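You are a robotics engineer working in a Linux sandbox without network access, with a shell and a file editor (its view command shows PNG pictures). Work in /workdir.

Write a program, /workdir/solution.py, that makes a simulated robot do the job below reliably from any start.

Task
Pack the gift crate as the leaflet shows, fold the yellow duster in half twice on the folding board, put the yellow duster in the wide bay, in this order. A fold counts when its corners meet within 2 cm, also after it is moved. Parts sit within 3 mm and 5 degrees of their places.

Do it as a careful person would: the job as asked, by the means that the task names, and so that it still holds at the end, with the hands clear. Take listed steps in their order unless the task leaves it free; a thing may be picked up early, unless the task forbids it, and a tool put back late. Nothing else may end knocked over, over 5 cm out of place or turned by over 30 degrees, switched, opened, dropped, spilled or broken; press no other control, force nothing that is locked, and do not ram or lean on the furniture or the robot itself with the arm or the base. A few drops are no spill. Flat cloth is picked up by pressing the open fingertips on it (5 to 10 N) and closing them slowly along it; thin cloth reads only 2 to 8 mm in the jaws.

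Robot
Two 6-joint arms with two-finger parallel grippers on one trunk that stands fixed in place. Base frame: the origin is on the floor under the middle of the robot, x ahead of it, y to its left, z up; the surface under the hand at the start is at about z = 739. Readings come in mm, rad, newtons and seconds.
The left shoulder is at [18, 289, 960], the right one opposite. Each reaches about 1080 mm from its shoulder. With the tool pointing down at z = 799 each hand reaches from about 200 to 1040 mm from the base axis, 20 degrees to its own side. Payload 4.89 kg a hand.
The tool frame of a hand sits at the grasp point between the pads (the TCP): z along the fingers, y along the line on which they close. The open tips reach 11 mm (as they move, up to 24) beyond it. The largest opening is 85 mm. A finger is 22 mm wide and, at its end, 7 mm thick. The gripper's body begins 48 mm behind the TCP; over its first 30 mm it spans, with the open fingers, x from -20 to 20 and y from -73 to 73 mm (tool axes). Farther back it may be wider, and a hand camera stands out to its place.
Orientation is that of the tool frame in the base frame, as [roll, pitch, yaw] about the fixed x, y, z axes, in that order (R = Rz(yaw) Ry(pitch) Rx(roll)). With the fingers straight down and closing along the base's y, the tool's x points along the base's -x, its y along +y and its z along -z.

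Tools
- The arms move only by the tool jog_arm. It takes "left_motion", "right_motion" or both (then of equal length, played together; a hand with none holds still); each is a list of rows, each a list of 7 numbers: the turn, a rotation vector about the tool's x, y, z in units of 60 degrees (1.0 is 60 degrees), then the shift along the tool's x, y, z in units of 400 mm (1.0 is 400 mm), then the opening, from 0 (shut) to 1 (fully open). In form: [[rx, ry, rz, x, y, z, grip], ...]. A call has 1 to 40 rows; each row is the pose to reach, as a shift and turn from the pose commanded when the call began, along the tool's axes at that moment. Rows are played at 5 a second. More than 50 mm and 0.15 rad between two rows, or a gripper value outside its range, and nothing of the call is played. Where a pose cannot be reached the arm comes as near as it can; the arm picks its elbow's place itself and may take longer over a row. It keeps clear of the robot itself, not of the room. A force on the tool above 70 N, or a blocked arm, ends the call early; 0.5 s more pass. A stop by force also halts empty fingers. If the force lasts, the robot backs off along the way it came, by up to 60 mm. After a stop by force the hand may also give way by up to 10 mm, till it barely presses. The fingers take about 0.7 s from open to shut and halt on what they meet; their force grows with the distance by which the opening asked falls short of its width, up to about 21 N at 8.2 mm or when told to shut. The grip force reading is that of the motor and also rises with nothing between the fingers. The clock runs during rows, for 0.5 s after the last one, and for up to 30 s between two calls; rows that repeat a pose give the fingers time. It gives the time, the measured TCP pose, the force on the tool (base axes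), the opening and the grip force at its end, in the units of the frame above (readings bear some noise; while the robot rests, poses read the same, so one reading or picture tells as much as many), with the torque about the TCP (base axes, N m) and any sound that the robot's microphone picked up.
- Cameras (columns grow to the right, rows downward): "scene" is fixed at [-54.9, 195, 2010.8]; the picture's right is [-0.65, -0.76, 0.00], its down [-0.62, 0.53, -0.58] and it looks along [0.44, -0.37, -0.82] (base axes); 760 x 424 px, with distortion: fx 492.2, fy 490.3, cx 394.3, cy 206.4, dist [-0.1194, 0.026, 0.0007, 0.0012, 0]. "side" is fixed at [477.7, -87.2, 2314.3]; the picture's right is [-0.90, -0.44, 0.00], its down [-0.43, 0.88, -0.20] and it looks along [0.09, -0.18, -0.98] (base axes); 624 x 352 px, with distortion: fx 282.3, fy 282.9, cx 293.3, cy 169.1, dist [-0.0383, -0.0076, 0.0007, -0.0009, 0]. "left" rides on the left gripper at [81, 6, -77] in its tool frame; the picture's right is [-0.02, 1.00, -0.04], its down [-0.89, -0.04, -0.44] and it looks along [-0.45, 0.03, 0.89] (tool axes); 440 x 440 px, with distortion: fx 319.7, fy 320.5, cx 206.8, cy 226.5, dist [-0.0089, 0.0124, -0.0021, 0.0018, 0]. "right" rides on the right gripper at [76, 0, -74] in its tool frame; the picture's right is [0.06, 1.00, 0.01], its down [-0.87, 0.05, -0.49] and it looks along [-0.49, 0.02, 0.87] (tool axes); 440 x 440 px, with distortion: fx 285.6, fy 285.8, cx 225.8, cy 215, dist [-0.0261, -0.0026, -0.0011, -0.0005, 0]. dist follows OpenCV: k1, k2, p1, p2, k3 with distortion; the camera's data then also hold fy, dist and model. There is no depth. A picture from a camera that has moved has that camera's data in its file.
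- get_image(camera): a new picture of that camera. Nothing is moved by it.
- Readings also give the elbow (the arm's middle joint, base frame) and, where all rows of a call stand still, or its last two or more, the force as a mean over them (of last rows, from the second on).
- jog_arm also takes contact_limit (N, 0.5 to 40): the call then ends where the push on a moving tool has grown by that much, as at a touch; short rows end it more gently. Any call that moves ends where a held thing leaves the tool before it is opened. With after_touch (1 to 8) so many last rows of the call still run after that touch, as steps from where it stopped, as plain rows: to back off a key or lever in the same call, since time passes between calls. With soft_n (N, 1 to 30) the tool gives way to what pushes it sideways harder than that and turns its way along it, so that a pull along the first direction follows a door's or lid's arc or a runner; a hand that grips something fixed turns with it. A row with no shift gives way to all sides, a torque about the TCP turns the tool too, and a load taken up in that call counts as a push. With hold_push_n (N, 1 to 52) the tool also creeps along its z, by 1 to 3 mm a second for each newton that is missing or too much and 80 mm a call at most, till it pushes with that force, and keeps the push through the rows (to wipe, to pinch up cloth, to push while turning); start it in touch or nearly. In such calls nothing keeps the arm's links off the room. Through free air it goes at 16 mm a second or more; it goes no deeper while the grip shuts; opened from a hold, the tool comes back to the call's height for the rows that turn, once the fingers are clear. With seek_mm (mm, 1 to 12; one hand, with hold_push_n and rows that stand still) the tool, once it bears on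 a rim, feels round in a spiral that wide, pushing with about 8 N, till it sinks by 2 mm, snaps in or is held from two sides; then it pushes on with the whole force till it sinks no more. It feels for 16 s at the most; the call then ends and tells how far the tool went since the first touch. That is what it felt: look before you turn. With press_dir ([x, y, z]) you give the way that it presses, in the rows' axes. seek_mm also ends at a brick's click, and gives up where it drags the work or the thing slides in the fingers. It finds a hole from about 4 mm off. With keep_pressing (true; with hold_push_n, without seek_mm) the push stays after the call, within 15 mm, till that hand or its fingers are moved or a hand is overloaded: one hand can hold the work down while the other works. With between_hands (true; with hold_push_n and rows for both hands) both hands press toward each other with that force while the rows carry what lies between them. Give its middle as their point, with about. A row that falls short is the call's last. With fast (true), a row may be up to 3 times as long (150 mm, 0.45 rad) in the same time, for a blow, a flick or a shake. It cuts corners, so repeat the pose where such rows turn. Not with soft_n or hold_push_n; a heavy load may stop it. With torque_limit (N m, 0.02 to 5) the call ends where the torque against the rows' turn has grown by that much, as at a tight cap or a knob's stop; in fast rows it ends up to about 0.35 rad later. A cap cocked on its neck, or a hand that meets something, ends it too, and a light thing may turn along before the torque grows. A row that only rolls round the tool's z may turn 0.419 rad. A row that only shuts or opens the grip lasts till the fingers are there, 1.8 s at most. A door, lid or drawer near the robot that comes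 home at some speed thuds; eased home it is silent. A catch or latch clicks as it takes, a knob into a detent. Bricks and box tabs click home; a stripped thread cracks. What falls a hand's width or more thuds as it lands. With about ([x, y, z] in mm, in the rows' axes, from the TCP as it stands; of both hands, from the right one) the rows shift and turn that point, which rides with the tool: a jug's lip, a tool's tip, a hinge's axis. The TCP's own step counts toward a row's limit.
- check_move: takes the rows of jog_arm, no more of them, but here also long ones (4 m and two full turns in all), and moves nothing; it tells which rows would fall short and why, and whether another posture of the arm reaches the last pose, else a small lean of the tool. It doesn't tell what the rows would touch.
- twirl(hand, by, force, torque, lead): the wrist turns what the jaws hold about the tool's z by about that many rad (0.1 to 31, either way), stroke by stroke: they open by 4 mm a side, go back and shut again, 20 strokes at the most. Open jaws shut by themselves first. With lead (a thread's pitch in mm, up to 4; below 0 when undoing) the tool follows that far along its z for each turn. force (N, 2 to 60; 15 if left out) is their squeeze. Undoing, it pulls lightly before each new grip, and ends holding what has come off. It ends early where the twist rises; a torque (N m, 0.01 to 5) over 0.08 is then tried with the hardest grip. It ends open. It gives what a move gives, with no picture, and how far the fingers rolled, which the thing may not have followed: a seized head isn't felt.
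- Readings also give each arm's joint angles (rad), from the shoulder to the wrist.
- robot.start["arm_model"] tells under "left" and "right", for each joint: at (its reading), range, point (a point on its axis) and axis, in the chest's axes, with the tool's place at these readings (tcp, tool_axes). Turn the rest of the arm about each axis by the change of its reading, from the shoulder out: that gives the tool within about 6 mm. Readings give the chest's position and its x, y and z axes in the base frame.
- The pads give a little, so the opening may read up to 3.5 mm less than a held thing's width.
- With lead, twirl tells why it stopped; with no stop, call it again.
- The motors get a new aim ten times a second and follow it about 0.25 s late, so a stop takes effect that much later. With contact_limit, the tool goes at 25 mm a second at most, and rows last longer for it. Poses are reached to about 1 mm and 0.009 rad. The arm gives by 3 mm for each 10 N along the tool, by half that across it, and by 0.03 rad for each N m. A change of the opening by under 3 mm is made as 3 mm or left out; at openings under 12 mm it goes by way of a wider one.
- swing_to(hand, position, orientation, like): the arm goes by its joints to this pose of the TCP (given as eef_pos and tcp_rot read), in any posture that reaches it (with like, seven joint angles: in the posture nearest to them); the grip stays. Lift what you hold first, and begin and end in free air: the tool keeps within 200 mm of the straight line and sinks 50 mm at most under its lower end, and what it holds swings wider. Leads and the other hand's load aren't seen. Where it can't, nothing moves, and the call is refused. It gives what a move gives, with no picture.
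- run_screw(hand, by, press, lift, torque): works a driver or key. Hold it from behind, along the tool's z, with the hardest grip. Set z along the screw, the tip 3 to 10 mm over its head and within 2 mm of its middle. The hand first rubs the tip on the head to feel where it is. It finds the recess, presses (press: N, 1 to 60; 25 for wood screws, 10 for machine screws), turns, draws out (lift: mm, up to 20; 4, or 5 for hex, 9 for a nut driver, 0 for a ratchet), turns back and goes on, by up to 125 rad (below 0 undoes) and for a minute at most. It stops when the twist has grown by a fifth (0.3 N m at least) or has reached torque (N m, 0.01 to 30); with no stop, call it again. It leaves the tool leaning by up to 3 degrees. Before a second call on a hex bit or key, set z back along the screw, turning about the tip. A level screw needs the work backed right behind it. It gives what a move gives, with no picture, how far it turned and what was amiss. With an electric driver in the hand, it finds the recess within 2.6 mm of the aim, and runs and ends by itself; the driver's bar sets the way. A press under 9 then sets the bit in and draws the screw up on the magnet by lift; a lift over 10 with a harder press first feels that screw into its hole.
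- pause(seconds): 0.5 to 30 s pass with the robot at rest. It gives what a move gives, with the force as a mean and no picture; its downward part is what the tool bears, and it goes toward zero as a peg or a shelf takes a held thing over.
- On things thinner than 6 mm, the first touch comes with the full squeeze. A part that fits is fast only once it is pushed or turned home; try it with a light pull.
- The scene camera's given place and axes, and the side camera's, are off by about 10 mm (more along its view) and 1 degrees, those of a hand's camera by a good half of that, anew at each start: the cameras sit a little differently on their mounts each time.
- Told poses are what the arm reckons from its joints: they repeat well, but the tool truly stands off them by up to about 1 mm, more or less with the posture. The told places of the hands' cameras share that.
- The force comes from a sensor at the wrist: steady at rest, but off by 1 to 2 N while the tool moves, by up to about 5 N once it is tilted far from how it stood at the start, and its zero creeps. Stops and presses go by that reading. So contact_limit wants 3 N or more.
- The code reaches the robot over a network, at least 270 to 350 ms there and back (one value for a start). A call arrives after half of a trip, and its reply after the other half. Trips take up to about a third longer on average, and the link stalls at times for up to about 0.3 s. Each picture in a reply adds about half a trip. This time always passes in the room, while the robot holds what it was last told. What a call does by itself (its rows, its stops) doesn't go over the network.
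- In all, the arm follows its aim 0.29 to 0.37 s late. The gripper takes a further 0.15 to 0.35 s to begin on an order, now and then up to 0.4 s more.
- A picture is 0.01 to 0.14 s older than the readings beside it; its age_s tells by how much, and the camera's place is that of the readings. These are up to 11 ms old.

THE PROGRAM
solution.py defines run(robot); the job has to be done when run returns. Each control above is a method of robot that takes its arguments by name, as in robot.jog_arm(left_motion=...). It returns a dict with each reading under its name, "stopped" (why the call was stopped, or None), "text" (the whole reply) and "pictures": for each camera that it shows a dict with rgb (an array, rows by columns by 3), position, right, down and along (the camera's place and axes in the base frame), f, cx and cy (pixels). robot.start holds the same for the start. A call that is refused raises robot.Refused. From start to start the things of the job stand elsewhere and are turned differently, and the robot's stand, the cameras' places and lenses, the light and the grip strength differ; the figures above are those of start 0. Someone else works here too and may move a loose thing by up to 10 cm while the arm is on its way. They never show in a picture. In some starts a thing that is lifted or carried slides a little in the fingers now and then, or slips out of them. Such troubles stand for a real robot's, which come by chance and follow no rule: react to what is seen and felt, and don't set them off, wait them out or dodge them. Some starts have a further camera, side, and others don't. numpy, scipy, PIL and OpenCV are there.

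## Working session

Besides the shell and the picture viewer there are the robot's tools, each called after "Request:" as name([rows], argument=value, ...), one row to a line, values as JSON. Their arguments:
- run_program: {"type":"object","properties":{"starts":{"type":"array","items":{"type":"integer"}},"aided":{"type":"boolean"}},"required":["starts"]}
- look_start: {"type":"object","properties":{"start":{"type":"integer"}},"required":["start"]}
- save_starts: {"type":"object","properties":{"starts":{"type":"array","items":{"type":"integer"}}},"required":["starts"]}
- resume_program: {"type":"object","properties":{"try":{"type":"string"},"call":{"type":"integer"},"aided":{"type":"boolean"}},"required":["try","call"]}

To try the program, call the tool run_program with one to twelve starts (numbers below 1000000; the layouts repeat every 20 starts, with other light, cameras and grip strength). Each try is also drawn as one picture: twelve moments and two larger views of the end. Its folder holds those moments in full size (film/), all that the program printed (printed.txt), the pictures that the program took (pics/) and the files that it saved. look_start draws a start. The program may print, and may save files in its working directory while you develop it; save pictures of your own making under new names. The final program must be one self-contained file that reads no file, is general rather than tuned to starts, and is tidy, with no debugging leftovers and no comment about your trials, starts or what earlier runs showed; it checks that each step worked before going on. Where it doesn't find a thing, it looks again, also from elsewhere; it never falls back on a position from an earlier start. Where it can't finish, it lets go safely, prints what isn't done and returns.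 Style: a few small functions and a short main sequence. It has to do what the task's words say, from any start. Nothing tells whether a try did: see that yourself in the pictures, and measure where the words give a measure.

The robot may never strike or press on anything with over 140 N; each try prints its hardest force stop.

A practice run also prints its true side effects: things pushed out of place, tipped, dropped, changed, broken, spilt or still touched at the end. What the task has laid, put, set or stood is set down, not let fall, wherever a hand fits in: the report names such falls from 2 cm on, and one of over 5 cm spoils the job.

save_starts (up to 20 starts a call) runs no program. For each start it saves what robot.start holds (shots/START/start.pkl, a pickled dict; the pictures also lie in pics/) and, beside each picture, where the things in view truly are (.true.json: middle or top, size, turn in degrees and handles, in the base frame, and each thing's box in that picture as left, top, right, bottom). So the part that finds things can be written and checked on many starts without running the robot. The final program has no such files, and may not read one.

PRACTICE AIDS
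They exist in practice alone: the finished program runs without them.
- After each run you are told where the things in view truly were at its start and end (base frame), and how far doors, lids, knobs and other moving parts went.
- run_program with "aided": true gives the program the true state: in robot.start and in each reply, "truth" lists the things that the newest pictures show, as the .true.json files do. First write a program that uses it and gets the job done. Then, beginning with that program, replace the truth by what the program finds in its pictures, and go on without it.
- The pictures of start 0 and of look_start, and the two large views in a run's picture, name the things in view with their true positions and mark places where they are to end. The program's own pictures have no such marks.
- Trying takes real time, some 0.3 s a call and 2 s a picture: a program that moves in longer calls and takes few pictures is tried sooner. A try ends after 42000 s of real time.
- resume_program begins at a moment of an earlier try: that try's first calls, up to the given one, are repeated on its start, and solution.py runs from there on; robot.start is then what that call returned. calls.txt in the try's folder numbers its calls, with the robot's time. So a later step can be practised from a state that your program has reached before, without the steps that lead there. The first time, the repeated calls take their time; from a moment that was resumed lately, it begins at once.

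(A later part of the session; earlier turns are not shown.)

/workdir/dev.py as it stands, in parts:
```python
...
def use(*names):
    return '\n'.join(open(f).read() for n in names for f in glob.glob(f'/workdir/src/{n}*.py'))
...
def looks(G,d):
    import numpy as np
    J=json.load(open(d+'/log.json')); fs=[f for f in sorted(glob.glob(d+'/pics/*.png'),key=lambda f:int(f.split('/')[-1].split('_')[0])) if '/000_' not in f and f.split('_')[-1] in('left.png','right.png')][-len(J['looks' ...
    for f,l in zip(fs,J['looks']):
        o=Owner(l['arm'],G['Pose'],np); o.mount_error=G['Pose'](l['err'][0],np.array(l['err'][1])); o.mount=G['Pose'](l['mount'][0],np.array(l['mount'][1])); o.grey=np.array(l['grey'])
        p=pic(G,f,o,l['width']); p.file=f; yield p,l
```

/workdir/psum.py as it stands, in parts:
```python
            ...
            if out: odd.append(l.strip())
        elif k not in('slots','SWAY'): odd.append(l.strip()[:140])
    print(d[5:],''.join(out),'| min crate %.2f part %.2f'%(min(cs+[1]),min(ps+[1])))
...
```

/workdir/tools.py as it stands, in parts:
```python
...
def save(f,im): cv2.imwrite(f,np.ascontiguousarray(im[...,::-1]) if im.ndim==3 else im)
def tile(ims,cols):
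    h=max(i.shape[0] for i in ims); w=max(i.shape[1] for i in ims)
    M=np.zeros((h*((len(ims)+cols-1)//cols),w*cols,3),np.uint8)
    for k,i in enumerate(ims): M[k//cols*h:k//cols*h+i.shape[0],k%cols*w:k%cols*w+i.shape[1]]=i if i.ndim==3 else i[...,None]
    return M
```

Request:
run_program(starts=[20,21,22,23,24,25,26,31], aided=true)

```text
start 20: the program ran to its end; ended at 640 s after 336 calls; force stops 0; side effects: none; picture: runs/030_start20/film.png
truly, at the start (base frame, mm): long pale divider middle [762.0, -275.0, 763.0], turned -96.0 degrees; short dark divider middle [695.0, -268.0, 763.0], turned -96.0 degrees; long pale divider middle [797.0, -271.0, 763.0], turned -97.0 degrees; short dark divider middle [727.0, -279.0, 763.0], turned -98.0 degrees; name board middle [661.0, -264.0, 763.0], turned -96.0 degrees; feed bottle middle [501.0, -171.0, 782.0], turned 104.0 degrees; twine spool middle [476.0, -328.0, 770.0], turned -69.0 degrees; oil bottle middle [625.0, -371.0, 782.0], turned 167.0 degrees; seedling pot middle [588.0, -196.0, 770.0], turned 156.0 degrees; wax jar middle [718.0, -384.0, 769.0], turned -3.0 degrees; seedling pot middle [526.0, -274.0, 770.0], turned 149.0 degrees; yellow duster middle [656.0, 206.0, 759.0], its own corners [[727.0, 296.0, 768.0], [745.0, 225.0, 744.0], [578.0, 151.0, 744.0], [647.0, 267.0, 749.0]], 32% lying open; folding board top [682.0, 246.0, 744.0], turned -96.0 degrees; wide bay top [579.0, -21.0, 744.0], turned -107.0 degrees; gift crate middle [634.0, -38.0, 762.0], turned -107.0 degrees
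truly, at the end (base frame, mm): long pale divider middle [719.0, -64.0, 764.0], turned -107.0 degrees; short dark divider middle [707.0, -90.0, 764.0], turned -18.0 degrees; long pale divider middle [664.0, -47.0, 764.0], turned -107.0 degrees; short dark divider middle [724.0, -37.0, 764.0], turned -18.0 degrees; name board middle [499.0, 4.0, 764.0], turned -108.0 degrees; feed bottle middle [763.0, -19.0, 788.0], turned 108.0 degrees; twine spool middle [746.0, -73.0, 776.0], turned -51.0 degrees; oil bottle middle [729.0, -125.0, 788.0], turned -174.0 degrees; seedling pot middle [676.0, -109.0, 776.0], turned 163.0 degrees; wax jar middle [691.0, -56.0, 775.0], turned 106.0 degrees; seedling pot middle [708.0, -4.0, 776.0], turned 163.0 degrees; yellow duster middle [656.0, 206.0, 759.0], its own corners [[727.0, 296.0, 768.0], [745.0, 225.0, 744.0], [578.0, 151.0, 744.0], [647.0, 267.0, 749.0]], 32% lying open; wide bay top [579.0, -20.0, 744.0], turned -107.0 degrees; gift crate middle [634.0, -38.0, 762.0], turned -107.0 degrees

start 21: the program ran to its end; ended at 691 s after 355 calls; force stops 0; side effects: crate name is still touched; picture: runs/030_start21/film.png
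truly, at the start (base frame, mm): long pale divider middle [660.0, -335.0, 758.0], turned 84.0 degrees; short dark divider middle [696.0, -339.0, 758.0], turned -96.0 degrees; long pale divider middle [802.0, -350.0, 758.0], turned -96.0 degrees; short dark divider middle [732.0, -340.0, 758.0], turned -96.0 degrees; name board middle [765.0, -360.0, 758.0], turned 85.0 degrees; feed bottle middle [448.0, -367.0, 778.0], turned 140.0 degrees; twine spool middle [586.0, -232.0, 765.0], turned 16.0 degrees; oil bottle middle [496.0, -266.0, 778.0], turned -174.0 degrees; seedling pot middle [570.0, -386.0, 765.0], turned 165.0 degrees; wax jar middle [691.0, -457.0, 764.0], turned -82.0 degrees; seedling pot middle [563.0, -304.0, 765.0], turned -123.0 degrees; yellow duster middle [664.0, 200.0, 754.0], its own corners [[719.0, 267.0, 738.0], [750.0, 199.0, 753.0], [563.0, 125.0, 738.0], [652.0, 275.0, 750.0]], 32% lying open; folding board top [681.0, 175.0, 737.0], turned -96.0 degrees; wide bay top [586.0, -89.0, 738.0], turned -96.0 degrees; gift crate middle [646.0, -96.0, 757.0], turned -96.0 degrees; wooden pot middle [839.0, -661.0, 1201.0], turned -94.0 degrees
truly, at the end (base frame, mm): long pale divider middle [738.0, -105.0, 759.0], turned 84.0 degrees; short dark divider middle [737.0, -76.0, 759.0], turned -6.0 degrees; long pale divider middle [678.0, -99.0, 759.0], turned -97.0 degrees; short dark divider middle [730.0, -134.0, 759.0], turned -6.0 degrees; name board middle [648.0, -87.0, 1034.0], turned 29.0 degrees; feed bottle middle [773.0, -51.0, 784.0], turned 170.0 degrees; twine spool middle [768.0, -108.0, 771.0], turned 15.0 degrees; oil bottle middle [762.0, -165.0, 784.0], turned -174.0 degrees; seedling pot middle [703.0, -159.0,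 771.0], turned 173.0 degrees; wax jar middle [709.0, -101.0, 770.0], turned 22.0 degrees; seedling pot middle [715.0, -45.0, 771.0], turned -96.0 degrees; yellow duster middle [664.0, 200.0, 754.0], its own corners [[719.0, 267.0, 738.0], [750.0, 199.0, 753.0], [563.0, 125.0, 738.0], [652.0, 275.0, 750.0]], 32% lying open; folding board top [681.0, 175.0, 737.0], turned -96.0 degrees; wide bay top [586.0, -89.0, 738.0], turned -96.0 degrees; gift crate middle [646.0, -95.0, 757.0], turned -96.0 degrees; leaflet middle [980.0, -166.0, 859.0], turned -91.0 degrees

start 22: the program ran to its end; ended at 566 s after 296 calls; force stops 0; side effects: none; picture: runs/030_start22/film.png
truly, at the start (base frame, mm): long pale divider middle [713.0, 52.0, 764.0], turned -77.0 degrees; short dark divider middle [648.0, 41.0, 764.0], turned -76.0 degrees; long pale divider middle [746.0, 60.0, 764.0], turned -77.0 degrees; short dark divider middle [683.0, 36.0, 764.0], turned -77.0 degrees; name board middle [614.0, 38.0, 764.0], turned -74.0 degrees; feed bottle middle [501.0, 56.0, 783.0], turned -84.0 degrees; twine spool middle [497.0, -128.0, 771.0], turned -44.0 degrees; oil bottle middle [430.0, 38.0, 783.0], turned 61.0 degrees; seedling pot middle [576.0, -70.0, 771.0], turned -84.0 degrees; wax jar middle [527.0, -1.0, 770.0], turned 102.0 degrees; seedling pot middle [448.0, -63.0, 771.0], turned -60.0 degrees; yellow duster middle [439.0, 507.0, 761.0], its own corners [[501.0, 590.0, 759.0], [524.0, 527.0, 752.0], [342.0, 417.0, 746.0], [409.0, 580.0, 754.0]], 34% lying open; folding board top [462.0, 516.0, 745.0], turned -77.0 degrees; wide bay top [468.0, 241.0, 746.0], turned -83.0 degrees; gift crate middle [524.0, 248.0, 763.0], turned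 -83.0 degrees; wooden pot middle [888.0, -220.0, 1208.0], turned -74.0 degrees
truly, at the end (base frame, mm): long pale divider middle [610.0, 258.0, 765.0], turned -83.0 degrees; short dark divider middle [602.0, 285.0, 765.0], turned 7.0 degrees; long pale divider middle [555.0, 252.0, 765.0], turned -83.0 degrees; short dark divider middle [609.0, 232.0, 765.0], turned 7.0 degrees; name board middle [387.0, 231.0, 765.0], turned -83.0 degrees; feed bottle middle [631.0, 316.0, 788.0], turned -45.0 degrees; twine spool middle [638.0, 263.0, 777.0], turned -5.0 degrees; oil bottle middle [644.0, 209.0, 788.0], turned 85.0 degrees; seedling pot middle [589.0, 202.0, 776.0], turned -83.0 degrees; wax jar middle [581.0, 255.0, 776.0], turned 51.0 degrees; seedling pot middle [576.0, 309.0, 776.0], turned 7.0 degrees; yellow duster middle [439.0, 507.0, 761.0], its own corners [[501.0, 590.0, 759.0], [524.0, 527.0, 752.0], [342.0, 417.0, 746.0], [409.0, 580.0, 754.0]], 34% lying open; folding board top [462.0, 516.0, 745.0], turned -77.0 degrees; wide bay top [468.0, 241.0, 746.0], turned -83.0 degrees; gift crate middle [524.0, 248.0, 763.0], turned -83.0 degrees

start 23: the program ran to its end; ended at 534 s after 281 calls; force stops 0; side effects: none; picture: runs/030_start23/film.png
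truly, at the start (base frame, mm): long pale divider middle [584.0, -97.0, 767.0], turned -84.0 degrees; short dark divider middle [616.0, -94.0, 767.0], turned -84.0 degrees; long pale divider middle [712.0, -84.0, 767.0], turned -84.0 degrees; short dark divider middle [648.0, -90.0, 767.0], turned -84.0 degrees; name board middle [680.0, -87.0, 767.0], turned -84.0 degrees; feed bottle middle [511.0, -72.0, 785.0], turned -146.0 degrees; twine spool middle [452.0, -74.0, 774.0], turned -22.0 degrees; oil bottle middle [380.0, -57.0, 785.0], turned 131.0 degrees; seedling pot middle [538.0, -181.0, 773.0], turned 64.0 degrees; wax jar middle [444.0, -208.0, 773.0], turned 36.0 degrees; seedling pot middle [389.0, -124.0, 773.0], turned 104.0 degrees; yellow duster middle [515.0, 427.0, 766.0], its own corners [[591.0, 508.0, 758.0], [596.0, 433.0, 765.0], [417.0, 363.0, 749.0], [501.0, 491.0, 772.0]], 31% lying open; wide bay top [455.0, 139.0, 749.0], turned -94.0 degrees; wooden pot middle [819.0, -379.0, 1215.0], turned -82.0 degrees; gift crate middle [510.0, 136.0, 766.0], turned -94.0 degrees; leaflet middle [857.0, 157.0, 883.0], turned -76.0 degrees
truly, at the end (base frame, mm): long pale divider middle [539.0, 133.0, 768.0], turned -94.0 degrees; short dark divider middle [588.0, 103.0, 768.0], turned -4.0 degrees; long pale divider middle [593.0, 130.0, 768.0], turned -94.0 degrees; short dark divider middle [592.0, 156.0, 768.0], turned -4.0 degrees; name board middle [374.0, 145.0, 768.0], turned -94.0 degrees; feed bottle middle [624.0, 180.0, 791.0], turned -112.0 degrees; twine spool middle [620.0, 126.0, 779.0], turned -4.0 degrees; oil bottle middle [616.0, 75.0, 791.0], turned 150.0 degrees; seedling pot middle [563.0, 77.0, 779.0], turned 86.0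 degrees; wax jar middle [566.0, 131.0, 778.0], turned 27.0 degrees; seedling pot middle [569.0, 184.0, 779.0], turned 176.0 degrees; yellow duster middle [515.0, 427.0, 766.0], its own corners [[591.0, 508.0, 758.0], [596.0, 433.0, 765.0], [417.0, 363.0, 749.0], [501.0, 491.0, 772.0]], 31% lying open; wide bay top [454.0, 139.0, 749.0], turned -94.0 degrees; gift crate middle [509.0, 135.0, 766.0], turned -94.0 degrees

start 24: the program ran to its end; ended at 614 s after 322 calls; force stops 0; side effects: none; picture: runs/030_start24/film.png
truly, at the start (base frame, mm): long pale divider middle [699.0, -271.0, 759.0], turned -95.0 degrees; short dark divider middle [629.0, -265.0, 759.0], turned -95.0 degrees; long pale divider middle [734.0, -274.0, 759.0], turned -95.0 degrees; short dark divider middle [664.0, -268.0, 759.0], turned -95.0 degrees; name board middle [594.0, -262.0, 759.0], turned -95.0 degrees; feed bottle middle [400.0, -287.0, 779.0], turned -174.0 degrees; twine spool middle [466.0, -256.0, 767.0], turned 39.0 degrees; oil bottle middle [462.0, -157.0, 779.0], turned -11.0 degrees; seedling pot middle [537.0, -362.0, 766.0], turned 163.0 degrees; wax jar middle [406.0, -360.0, 766.0], turned 40.0 degrees; seedling pot middle [540.0, -190.0, 766.0], turned 90.0 degrees; yellow duster middle [600.0, 210.0, 755.0], its own corners [[700.0, 288.0, 756.0], [686.0, 237.0, 746.0], [499.0, 153.0, 740.0], [564.0, 277.0, 757.0]], 31% lying open; folding board top [603.0, 249.0, 739.0], turned -95.0 degrees; wide bay top [507.0, -22.0, 740.0], turned -108.0 degrees; wooden pot middle [779.0, -583.0, 1205.0], turned -93.0 degrees; gift crate middle [563.0, -40.0, 758.0], turned -108.0 degrees
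truly, at the end (base frame, mm): long pale divider middle [651.0, -68.0, 760.0], turned -108.0 degrees; short dark divider middle [655.0, -40.0, 760.0], turned -17.0 degrees; long pale divider middle [594.0, -50.0, 760.0], turned -108.0 degrees; short dark divider middle [638.0, -94.0, 760.0], turned -18.0 degrees; name board middle [425.0, 3.0, 760.0], turned -108.0 degrees; feed bottle middle [696.0, -23.0, 785.0], turned -142.0 degrees; twine spool middle [683.0, -79.0, 773.0], turned 43.0 degrees; oil bottle middle [661.0, -132.0, 785.0], turned -9.0 degrees; seedling pot middle [606.0, -113.0, 772.0], turned 162.0 degrees; wax jar middle [622.0, -59.0, 772.0], turned 36.0 degrees; seedling pot middle [641.0, -5.0, 772.0], turned 72.0 degrees; yellow duster middle [600.0, 210.0, 755.0], its own corners [[700.0, 288.0, 756.0], [686.0, 237.0, 746.0], [499.0, 153.0, 740.0], [564.0, 277.0, 757.0]], 31% lying open; folding board top [603.0, 249.0, 739.0], turned -95.0 degrees; wide bay top [507.0, -22.0, 740.0], turned -108.0 degrees; gift crate middle [564.0, -40.0, 758.0], turned -108.0 degrees

start 25: the program ran to its end; ended at 766 s after 394 calls; force stops 0; side effects: none; picture: runs/030_start25/film.png
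truly, at the start (base frame, mm): long pale divider middle [789.0, -18.0, 760.0], turned -80.0 degrees; short dark divider middle [718.0, -25.0, 760.0], turned -80.0 degrees; long pale divider middle [824.0, -5.0, 760.0], turned -80.0 degrees; short dark divider middle [753.0, -18.0, 760.0], turned -80.0 degrees; name board middle [680.0, -22.0, 760.0], turned -80.0 degrees; feed bottle middle [535.0, -170.0, 780.0], turned -139.0 degrees; twine spool middle [580.0, 24.0, 767.0], turned 9.0 degrees; oil bottle middle [595.0, -165.0, 780.0], turned -175.0 degrees; seedling pot middle [743.0, -146.0, 767.0], turned 96.0 degrees; wax jar middle [497.0, -95.0, 766.0], turned 161.0 degrees; seedling pot middle [489.0, 10.0, 767.0], turned 162.0 degrees; yellow duster middle [531.0, 472.0, 757.0], its own corners [[613.0, 556.0, 755.0], [616.0, 508.0, 742.0], [429.0, 402.0, 740.0], [529.0, 533.0, 749.0]], 31% lying open; folding board top [560.0, 465.0, 739.0], turned -80.0 degrees; wide bay top [527.0, 184.0, 740.0], turned -80.0 degrees; gift crate middle [588.0, 195.0, 759.0], turned -80.0 degrees; wooden pot middle [946.0, -293.0, 1205.0], turned -77.0 degrees
truly, at the end (base frame, mm): long pale divider middle [618.0, 201.0, 761.0], turned -80.0 degrees; short dark divider middle [678.0, 181.0, 761.0], turned 10.0 degrees; long pale divider middle [677.0, 212.0, 761.0], turned -80.0 degrees; short dark divider middle [669.0, 239.0, 761.0], turned 10.0 degrees; name board middle [444.0, 165.0, 783.0], turned -80.0 degrees; feed bottle middle [697.0, 276.0, 786.0], turned -110.0 degrees; twine spool middle [713.0, 219.0, 774.0], turned 21.0 degrees; oil bottle middle [718.0, 158.0, 786.0], turned -146.0 degrees; seedling pot middle [659.0, 149.0, 773.0], turned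 -170.0 degrees; wax jar middle [648.0, 207.0, 773.0], turned 152.0 degrees; seedling pot middle [639.0, 265.0, 773.0], turned -170.0 degrees; yellow duster middle [531.0, 472.0, 757.0], its own corners [[613.0, 556.0, 755.0], [616.0, 508.0, 742.0], [429.0, 402.0, 740.0], [529.0, 533.0, 749.0]], 31% lying open; folding board top [560.0, 465.0, 739.0], turned -80.0 degrees; wide bay top [525.0, 184.0, 740.0], turned -80.0 degrees; gift crate middle [586.0, 195.0, 759.0], turned -80.0 degrees

start 26: the program ran to its end; ended at 246 s after 142 calls; force stops 0; side effects: none; picture: runs/030_start26/film.png
truly, at the start (base frame, mm): long pale divider middle [706.0, -343.0, 772.0], turned -98.0 degrees; short dark divider middle [632.0, -332.0, 772.0], turned -98.0 degrees; long pale divider middle [743.0, -348.0, 772.0], turned -98.0 degrees; short dark divider middle [669.0, -337.0, 772.0], turned -98.0 degrees; name board middle [595.0, -326.0, 772.0], turned -98.0 degrees; feed bottle middle [498.0, -251.0, 794.0], turned -137.0 degrees; twine spool middle [408.0, -335.0, 780.0], turned 154.0 degrees; oil bottle middle [444.0, -272.0, 794.0], turned 169.0 degrees; seedling pot middle [496.0, -358.0, 780.0], turned -133.0 degrees; wax jar middle [400.0, -399.0, 779.0], turned 157.0 degrees; seedling pot middle [648.0, -462.0, 780.0], turned 82.0 degrees; yellow duster middle [616.0, 173.0, 767.0], its own corners [[714.0, 225.0, 756.0], [708.0, 145.0, 758.0], [495.0, 153.0, 751.0], [634.0, 237.0, 770.0]], 31% lying open; folding board top [641.0, 182.0, 751.0], turned -98.0 degrees; wide bay top [528.0, -111.0, 752.0], turned -99.0 degrees; gift crate middle [590.0, -121.0, 771.0], turned -99.0 degrees; wooden pot middle [763.0, -659.0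, 1218.0], turned -96.0 degrees
truly, at the end (base frame, mm): long pale divider middle [685.0, -135.0, 773.0], turned -99.0 degrees; short dark divider middle [632.0, -332.0, 772.0], turned -98.0 degrees; long pale divider middle [772.0, -347.0, 758.0], turned -91.0 degrees; short dark divider middle [669.0, -337.0, 772.0], turned -98.0 degrees; name board middle [595.0, -326.0, 772.0], turned -98.0 degrees; feed bottle middle [498.0, -251.0, 794.0], turned -137.0 degrees; twine spool middle [408.0, -335.0, 780.0], turned 154.0 degrees; oil bottle middle [444.0, -272.0, 794.0], turned 169.0 degrees; seedling pot middle [496.0, -358.0, 780.0], turned -133.0 degrees; wax jar middle [400.0, -399.0, 779.0], turned 157.0 degrees; seedling pot middle [648.0, -462.0, 780.0], turned 82.0 degrees; yellow duster middle [616.0, 173.0, 767.0], its own corners [[714.0, 225.0, 756.0], [708.0, 145.0, 758.0], [495.0, 153.0, 751.0], [634.0, 237.0, 770.0]], 31% lying open; folding board top [641.0, 182.0, 751.0], turned -98.0 degrees; wide bay top [527.0, -111.0, 752.0], turned -99.0 degrees; leaflet middle [938.0, -231.0, 871.0], turned -105.0 degrees; gift crate middle [589.0, -120.0, 771.0], turned -99.0 degrees

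start 31: the program ran to its end; ended at 399 s after 207 calls; force stops 0; side effects: none; picture: runs/030_start31/film.png
truly, at the start (base frame, mm): long pale divider middle [623.0, -393.0, 758.0], turned -103.0 degrees; short dark divider middle [551.0, -377.0, 758.0], turned -103.0 degrees; long pale divider middle [656.0, -410.0, 758.0], turned -104.0 degrees; short dark divider middle [587.0, -385.0, 758.0], turned -103.0 degrees; name board middle [517.0, -362.0, 758.0], turned -105.0 degrees; feed bottle middle [698.0, -518.0, 779.0], turned 9.0 degrees; twine spool middle [360.0, -349.0, 766.0], turned 166.0 degrees; oil bottle middle [394.0, -251.0, 779.0], turned 143.0 degrees; seedling pot middle [433.0, -351.0, 765.0], turned 108.0 degrees; wax jar middle [401.0, -440.0, 765.0], turned -82.0 degrees; seedling pot middle [332.0, -428.0, 765.0], turned -168.0 degrees; yellow duster middle [580.0, 133.0, 753.0], its own corners [[695.0, 159.0, 745.0], [670.0, 87.0, 749.0], [461.0, 105.0, 737.0], [586.0, 211.0, 742.0]], 35% lying open; folding board top [599.0, 135.0, 737.0], turned -103.0 degrees; wide bay top [480.0, -111.0, 738.0], turned -106.0 degrees; gift crate middle [540.0, -128.0, 757.0], turned -106.0 degrees; wooden pot middle [656.0, -713.0, 1201.0], turned -101.0 degrees
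truly, at the end (base frame, mm): long pale divider middle [632.0, -155.0, 759.0], turned -106.0 degrees; short dark divider middle [637.0, -125.0, 759.0], turned -16.0 degrees; long pale divider middle [573.0, -138.0, 759.0], turned -106.0 degrees; short dark divider middle [620.0, -182.0, 759.0], turned -16.0 degrees; name board middle [517.0, -362.0, 758.0], turned -105.0 degrees; feed bottle middle [698.0, -518.0, 779.0], turned 9.0 degrees; twine spool middle [663.0, -163.0, 772.0], turned -167.0 degrees; oil bottle middle [394.0, -251.0, 779.0], turned 143.0 degrees; seedling pot middle [433.0, -351.0, 765.0], turned 108.0 degrees; wax jar middle [401.0, -440.0, 765.0], turned -82.0 degrees; seedling pot middle [332.0, -428.0, 765.0], turned -168.0 degrees; yellow duster middle [580.0, 133.0, 753.0], its own corners [[695.0, 159.0, 745.0], [670.0, 87.0, 749.0], [461.0, 105.0, 737.0], [586.0, 211.0, 742.0]], 35% lying open; folding board top [599.0, 135.0, 737.0], turned -103.0 degrees; wide bay top [480.0, -111.0, 738.0], turned -106.0 degrees; wooden pot middle [723.0, -708.0, 686.0], turned -145.0 degrees; leaflet middle [865.0, -236.0, 862.0], turned -107.0 degrees
```

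```bash
cd /workdir; python3 psum.py 030
```

```text
030_start20  loR1.3 loR1.0 shR1.6 shR1.2 twR1.5 feR1.5 oiR1.0 seR1.9 seR2.1 waR1.5 naR0.5 naR1.3 naR0.6 naR0.6 | min crate 0.67 part 0.57
      short: 229 confirm 0.64 0.66 [-1.3 -0.1 -0. ] (2.9 -0.1 0.7 y-1 t0)
      short: 274 confirm 0.65 0.65 [-2.1 -0.3 -0. ] (2.4 -0.3 0.5 y-1 t0)
      name: 523 confirm 0.64 0.54 [ 2.3  6.1 -0. ] (-2.6 -6.8 0.2 y1 t0)
      name: 561 confirm 0.66 0.51 [2.9 5.9 0. ] (-3.3 -5.5 0.3 y0 t0)
      name: 600 confirm 0.69 0.50 [ 2.   6.4 -0. ] (-2.4 -6.4 0.4 y2 t0)
      name: 639 confirm 0.67 0.52 [2.7 5.7 0. ] (-3.2 -6.1 0.4 y-0 t0)
      639 CRASH Traceback (most recent call last):
      File "solution.py", line 1363, in run
      try: f(robot)
      ~^^^^^^^
      File "solution.py", line 1371, in run
      for part in b.parts: pack(b,part)
      ~~~~^^^^^^^^
      File "solution.py", line 1091, in pack
030_start21  loR loR1.6 loR loR0.6 shR0.9 shR0.6 twR1.0 feR1.2 oiR1.6 seR1.6 seR1.9 waR2.0 naR0.8 naR22.4/t16 naR | min crate 0.36 part 0.38
      126 !! right stopped in row 3 (right hand): the held thing left the tool; the commanded pose is now the measured one [0.2 0.1 0.3] move pick
      long: 130 held 0.0 (-237.2 52.4 -107.1 y-0 t0)
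      130 LOST
      145 spot long divider 0.67
      207 !! right stopped in row 4 (right hand): the held thing left the tool; the commanded pose is now the measured one [ 100.24 -201.96   -0.1
      long: 207 held 0.0 (-47.7 -29.8 -108.4 y-0 t0)
      207 LOST
      222 spot long divider 0.55
      short: 309 confirm 0.60 0.43 [ 5.5  0.9 -0. ] (-4.6 -1.6 0.9 y-0 t0)
      short: 354 confirm 0.60 0.73 [-1.7  0.5  0. ] (2.1 -1.8 0.6 y0 t0)
      seedling: 486 held 45.6 (-1.2 -1.0 4.0 y-0 t1)
      seedling: 489 held 45.6 (-1.0 -0.5 3.4 y0 t1)
      seedling: 494 down -2.7 (-1.3 -1.2 3.6 y-0 t1)
      name: 625 confirm 0.59 0.53 [1.6 0.4 0. ] (-3.2 -1.1 0.8 y-0 t0)
030_start22  loL1.1 loL0.5 shL0.6 shL0.5 twL1.5 feL1.0 oiL0.5 seL1.6 seL4.0 seL0.8 waL1.0 naL0.9t=565 | min crate 0.60 part 0.36
      short: 235 confirm 0.61 0.79 [ 3.4  0.3 -0. ] (-4.1 0.3 0.6 y-0 t0)
      short: 258 held 4.9 (0.6 -0.3 -4.2 y-0 t4)
      short: 260 held 4.9 (0.7 0.2 -3.9 y-0 t4)
      seedling: 391 confirm 0.36 0.80 [-0.2  0.3 -0. ] (0.5 0.1 -0.1 y-0 t0)
030_start23  loR1.5 loR1.3 shL2.0 shL2.5 twL2.4 feL2.5 oiL2.5 seL2.3 seL3.1 waL2.0 naL2.5t=533 | min crate 0.67 part 0.50
      long: 135 held 4.5 (-0.3 -0.8 -18.8 y-0 t1)
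      long: 137 held 4.5 (0.0 -0.8 -18.7 y-0 t1)
      long: 145 down 19.8 (0.7 -0.2 -18.7 y-0 t1)
      short: 281 confirm 0.60 0.68 [-1.7 -0.6  0. ] (2.9 -0.0 2.2 y-0 t0)
030_start24  loR0.8 loR0.7 shR0.4 shR0.9 twR1.0 feR1.0 oiR1.5 seR1.8 seR seR1.3 waR4.1 waR0.7 naR1.3t=613 | min crate 0.49 part -0.42
      short: 263 held 4.8 (-0.1 0.0 -5.1 y-0 t5)
      seedling: 430 confirm -0.42 0.01 [ 4.9 -8.7 -0. ] (57.5 25.0 -0.8 y1 t0)
      446 spot seedling pot 0.66
      515 REFOUND crate (0.7 0.2 -0.6 y-0 t0)
      wax: 527 down 40.1 (-0.3 0.1 -0.6 y0 t2)
      name: 613 confirm 0.69 0.00 [4.4 1.3 0. ] (-5.3 -1.3 -0.4 y-0 t0)
030_start25  loL1.6 loL1.6 shL1.3 shL1.6 twL1.8 feL1.5 oiL1.2 seL seL seL2.2 seL1.8 waL4.0 waL2.1 naL0.8 naL0.8 naL23.7/t16 naL23.8/t16 | min crate 0.43 part -0.23
      long: 135 held 5.3 (0.4 -0.1 -3.8 y-0 t1)
      long: 137 held 5.3 (0.4 -0.4 -3.2 y-0 t0)
      long: 147 down 3.9 (0.7 -0.8 -3.1 y-0 t0)
      seedling: 402 confirm 0.37 0.50 [-0.1 -3.4 -0. ] (1.3 3.1 0.3 y-0 t0)
      seedling: 410 grip None 0.0 (4.5 -73.5 1.0 y-4 t0)
      seedling: 422 confirm -0.23 0.11 [ -2.1 -10.3   0. ] (3.3 -63.9 0.4 y-7 t0)
      443 spot seedling pot 0.62
      552 REFOUND crate (0.3 0.1 0.9 y-0 t0)
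      wax: 563 down 41.6 (0.4 0.4 1.0 y-0 t1)
      name: 648 confirm 0.66 0.54 [-3.6  5.3  0. ] (3.5 -5.8 1.0 y-0 t0)
      name: 688 confirm 0.68 0.56 [-2.6  7.4 -0. ] (2.0 -7.8 0.9 y-1 t0)
      name: 716 down 40.4 (-0.7 -0.2 0.3 y-0 t2)
      name: 725 confirm 0.47 0.38 [-3.9  7.6  0. ] (-2.7 -7.5 22.8 y-5 t16)
      name: 731 confirm 0.50 0.65 [1.8 1.3 0. ] (-3.9 -0.7 22.7 y1 t16)
030_start26  loR1.3 loR loR loR loR | min crate 0.94 part 0.04
      168 !! right stopped in row 7 (right hand): the held thing left the tool; the commanded pose is now the measured one [  79.91 -151.02    0.1
      168 >> heard: thud
      long: 168 held 0.0 (-58.6 -76.9 -130.3 y7 t118)
      168 LOST
      183 spot long divider 0.3
      188 spot long divider 0.31
      196 spot long divider 0.34
      long: 203 confirm 0.06 0.14 [-0.7 -5.1  0. ] (-19.9 -33.7 -15.4 y-3 t118)
      211 spot long divider 0.34
      long: 217 confirm 0.04 0.46 [  5.7 -12.1   0. ] (-6.6 -23.6 -15.4 y-5 t118)
      226 spot long divider 0.33
      231 spot long divider 0.31
      239 spot long divider 0.34
      long: 246 confirm 0.08 0.13 [-2.9 -5.1  0. ] (-20.0 -33.8 -15.4 y-4 t118)
030_start31  loR0.4 loR0.7 shR1.9 shR1.4 twR2.1 feR feR feR feR | min crate 0.48 part 0.25
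      202 REFOUND crate (0.3 0.2 0.1 y0 t0)
      feed: 331 confirm 0.25 0.54 [ 1.6 -0.   0. ] (0.0 -0.6 0.2 y0 t0)
      348 spot feed bottle 0.5
      feed: 353 confirm 0.28 0.69 [ 0.5 -0.1  0. ] (-0.1 -0.3 1.0 y0 t0)
      372 spot feed bottle 0.49
      feed: 376 confirm 0.28 0.72 [0.1 0.1 0. ] (0.1 -0.4 1.0 y0 t0)
      394 spot feed bottle 0.5
      feed: 399 confirm 0.27 0.83 [ 1.9 -0.2  0. ] (-1.5 -0.3 1.0 y0 t0)
      399 CRASH Traceback (most recent call last):
      File "solution.py", line 1363, in run
      try: f(robot)
      ~^^^^^^^
      File "solution.py", line 1371, in run
      for part in b.parts: pack(b,part)
```

```bash
cd /workdir
sed -i 's/import traceback; note(.CRASH.,traceback.format_exc()\[-700:\])/import traceback; note("CRASH",[(f.name,f.lineno) for f in traceback.extract_tb(_sys.exc_info()[2])][1:],repr(_sys.exc_info()[1]))/' debug.py; sed -i 's/odd.append(l.strip()\[:140\])/odd.append(l.strip()[:330 if k=="CRASH" else 120])/' psum.py
grep -n "" runs/030_start26/calls.txt | sed -n 92,101p | cut -c1-150; sed -n '/^1[0-3][0-9] /p' runs/030_start23/notes.txt | cut -c1-120; sed -n '/^\(19\|20\)[0-9] /p' runs/030_start21/notes.txt | cut -c1-170; cat > t_last.py <<'E'
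from dev import *
exec(use('a_'))
# t_last.py SCALE dir:t,t ...
ims=[]
for a in sys.argv[2:]:
    d,ts=a.split(':'); L=list(looks(globals(),'runs/'+d))
    for t in ts.split(','):
        p,l=min(L,key=lambda x:abs(x[1]['t']-int(t))); im=p.rgb[::-1,::-1].astype(float); im=np.uint8(255*np.clip(im/np.percentile(im,99),0,1)**.8).copy(); cv2.putText(im,f'{d} {l["t"]:.0f}',(3,432),0,.6,(0,255,255),2); ims.append(im)
sc=float(sys.argv[1]); save('v/a.png',cv2.resize(tile(ims,min(len(ims),int(1800/440/sc))),None,fx=sc,fy=sc,interpolation=cv2.INTER_AREA))
E
python3 t_last.py .9 030_start26:168,183 030_start23:137 030_start31:331
```

```text
92:92 175.2 s jog_arm
93:93 177.8 s jog_arm
94:94 178.1 s get_image
95:95 180.3 s jog_arm
96:96 180.6 s get_image
97:97 182.8 s jog_arm
98:98 183.1 s get_image
99:99 186.0 s jog_arm
100:100 186.4 s get_image
101:101 188.4 s jog_arm
121 confirm 0.60 0.95 [-0.  -0.4  0. ] (-0.5 -0.8 1.1 y0 t0)
121 confirm 0.60 0.92 [-0.1  0.1  0. ] (-0.3 -0.8 1.1 y0 t0)
130 grip None 4.5 (-0.6 -1.2 1.0 y0 t0)
135 held 4.5 (-0.3 -0.8 -18.8 y-0 t1)
135 crate 0.92 [-0.1  0.1  0.4] (1.1 0.6 0.8 y-0 t0)
137 held 4.5 (0.0 -0.8 -18.7 y-0 t1)
137 crate 0.86 [-0.1 -0.1  0.1] (1.2 0.7 0.8 y-0 t0)
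194 confirm 0.71 0.95 [-0.2 -0.7 -0. ] (-0.9 -0.6 -0.6 y-0 t0)
194 confirm 0.70 0.97 [ 0.1 -0.  -0.1] (-1.0 -0.6 -0.5 y-0 t0)
203 grip None 5.1 (-1.0 0.2 -0.6 y-0 t0)
207 !! right stopped in row 4 (right hand): the held thing left the tool; the commanded pose is now the measured one [ 100.24 -201.96   -0.18] move travel
207 held 0.0 (-47.7 -29.8 -108.4 y-0 t0)
207 LOST
```

View /workdir/v/a.png

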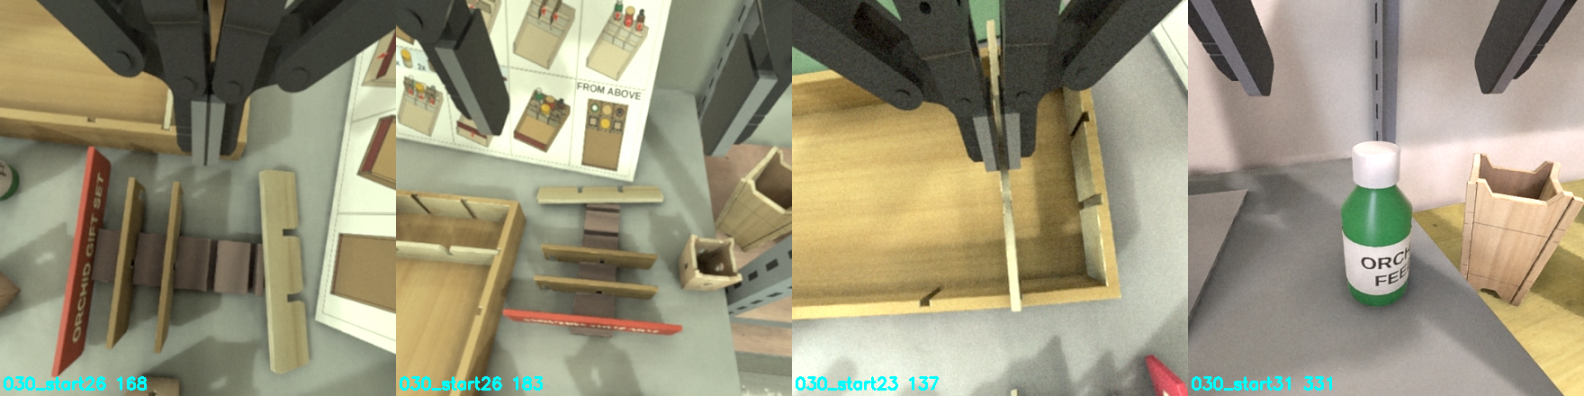

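```bash
cd /workdir
grep -h "SET" runs/030*/notes.txt | grep -v "divider\|name" | cut -d' ' -f3,5- | sed -E 's/ +/ /g; s/ t0//; s/ y-?0//; s/0\././g' | sort | awk '{k=$1; $1=""; a[k]=a[k] ";" $0} END{for(k in a) print k, a[k]}'; grep -A12 "PLAN seed" runs/030_start22/notes.txt | sed -n 13,26p | cut -c1-80
```

```text
oil ; [ .2 -.1] 0 (.1 -.2 .4); [ .3 -1.3] 0 (.1 -1.5 .3); [-.3 -.5] 0 (-.4 .1 2.5); [-.4 .6] 0 (.5 .7 .6); [-.6 -1.6] 0 (.4 -.7 .9); [.6 .7] 0 (.3 1.4 .6)
seedling ; [ .8 -.2] .3 (1.6 .0 .8); [ .9 -1.1] .5 (1.3 -.9 1.0); [ 1.2 -.3] 1.0 (1.8 -.1 .1); [ 1.2 -1.2] .9 (1.5 -1.5 2.2); [ 1.6 -.3] .3 (1.3 .0 1.0); [ 1.8 -.2] .0 (1.9 .0 .8); [-.1 .3] .8 (.1 .3 2.3); [.6 .5] .5 (.8 -.0 .1); [.8 .7] .1 (1.3 .1 -.2); [1.2 .2] 1.0 (1.9 .6 1.0); [1.2 .4] .1 (1.6 -.1 .2); [1.7 .5] .2 (1.3 1.3 .5 y-1); [3.7 .8] 1.1 (3.9 .6 .3)
wax ; [ .1 -.3] 0 (1.4 .1 .4); [-. -.1] 0 (.7 -.0 1.9); [-.3 -.2] 0 (.1 -.5 .5); [-.6 . ] 0 (-.4 -.3 .9); [-3.9 -2.4] 0 (-3.2 -1.8 1.5); [-4.7 -.4] 0 (-4.0 -.8 .5); [.6 .3] 0 (1.3 .4 1.6); [1.7 .9] 0 (1.1 1.6 .3)
twine ; [ .3 -.1] 0 (1.3 .2 .8); [ .5 -.1] 0 (.6 -.5 .7); [ .5 -.8] 0 (.1 -1.3 2.0); [-.1 .3] 0 (.2 .6 1.7); [.7 .8] 0 (1.0 .4 1.1); [.8 .4] 0 (.3 .8 .5); [1. .4] 0 (1.8 .4 1.1)
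feed ; [-.3 -.8] 0 (-.6 .0 1.0); [-.3 1. ] 0 (-.2 1.1 1.0); [-.6 -.9] 0 (.5 -.6 .6); [.5 .6] 0 (.4 .1 2.5); [.6 .2] 0 (.9 -.2 .4); [.7 .6] 0 (.6 1.1 .8)
422 PLAN seedling pot left 0
427 confirm 0.50 0.89 [-0.3  0.3 -0. ] (0.4 -0.8 -0.1 y0 t0)
427 confirm 0.48 0.90 [ 0.  -0.1 -0.1] (0.4 -0.7 0.0 y0 t0)
436 grip None 42.9 (0.9 -1.5 -0.1 y-1 t0)
441 held 42.9 (0.5 -1.4 -1.1 y-0 t1)
441 crate 0.95 [ 1.6 -0.  -0.1] (-1.5 0.7 0.2 y-0 t0)
443 held 42.9 (1.2 -1.6 -1.0 y-1 t0)
443 crate 0.98 [0.2 0.  0.1] (-1.7 0.7 0.0 y-0 t0)
448 down 1.1 (1.0 -1.6 -1.0 y-0 t1)
457 crate 0.96 [-1.8 -0.  -0.1] (0.1 0.7 0.1 y-0 t0)
457 confirm 0.78 0.82 [ 0.7 -1.8  0. ] (0.5 -0.3 0.2 y-1 t0)
457 SET seedling pot [3.7 0.8] 1.1 (3.9 0.6 0.3 y-0 t0)
457 PLAN seedling pot left 0
462 confirm 0.62 0.86 [-0.1 -0.1  0. ] (0.5 -0.2 0.2 y-1 t0)
```

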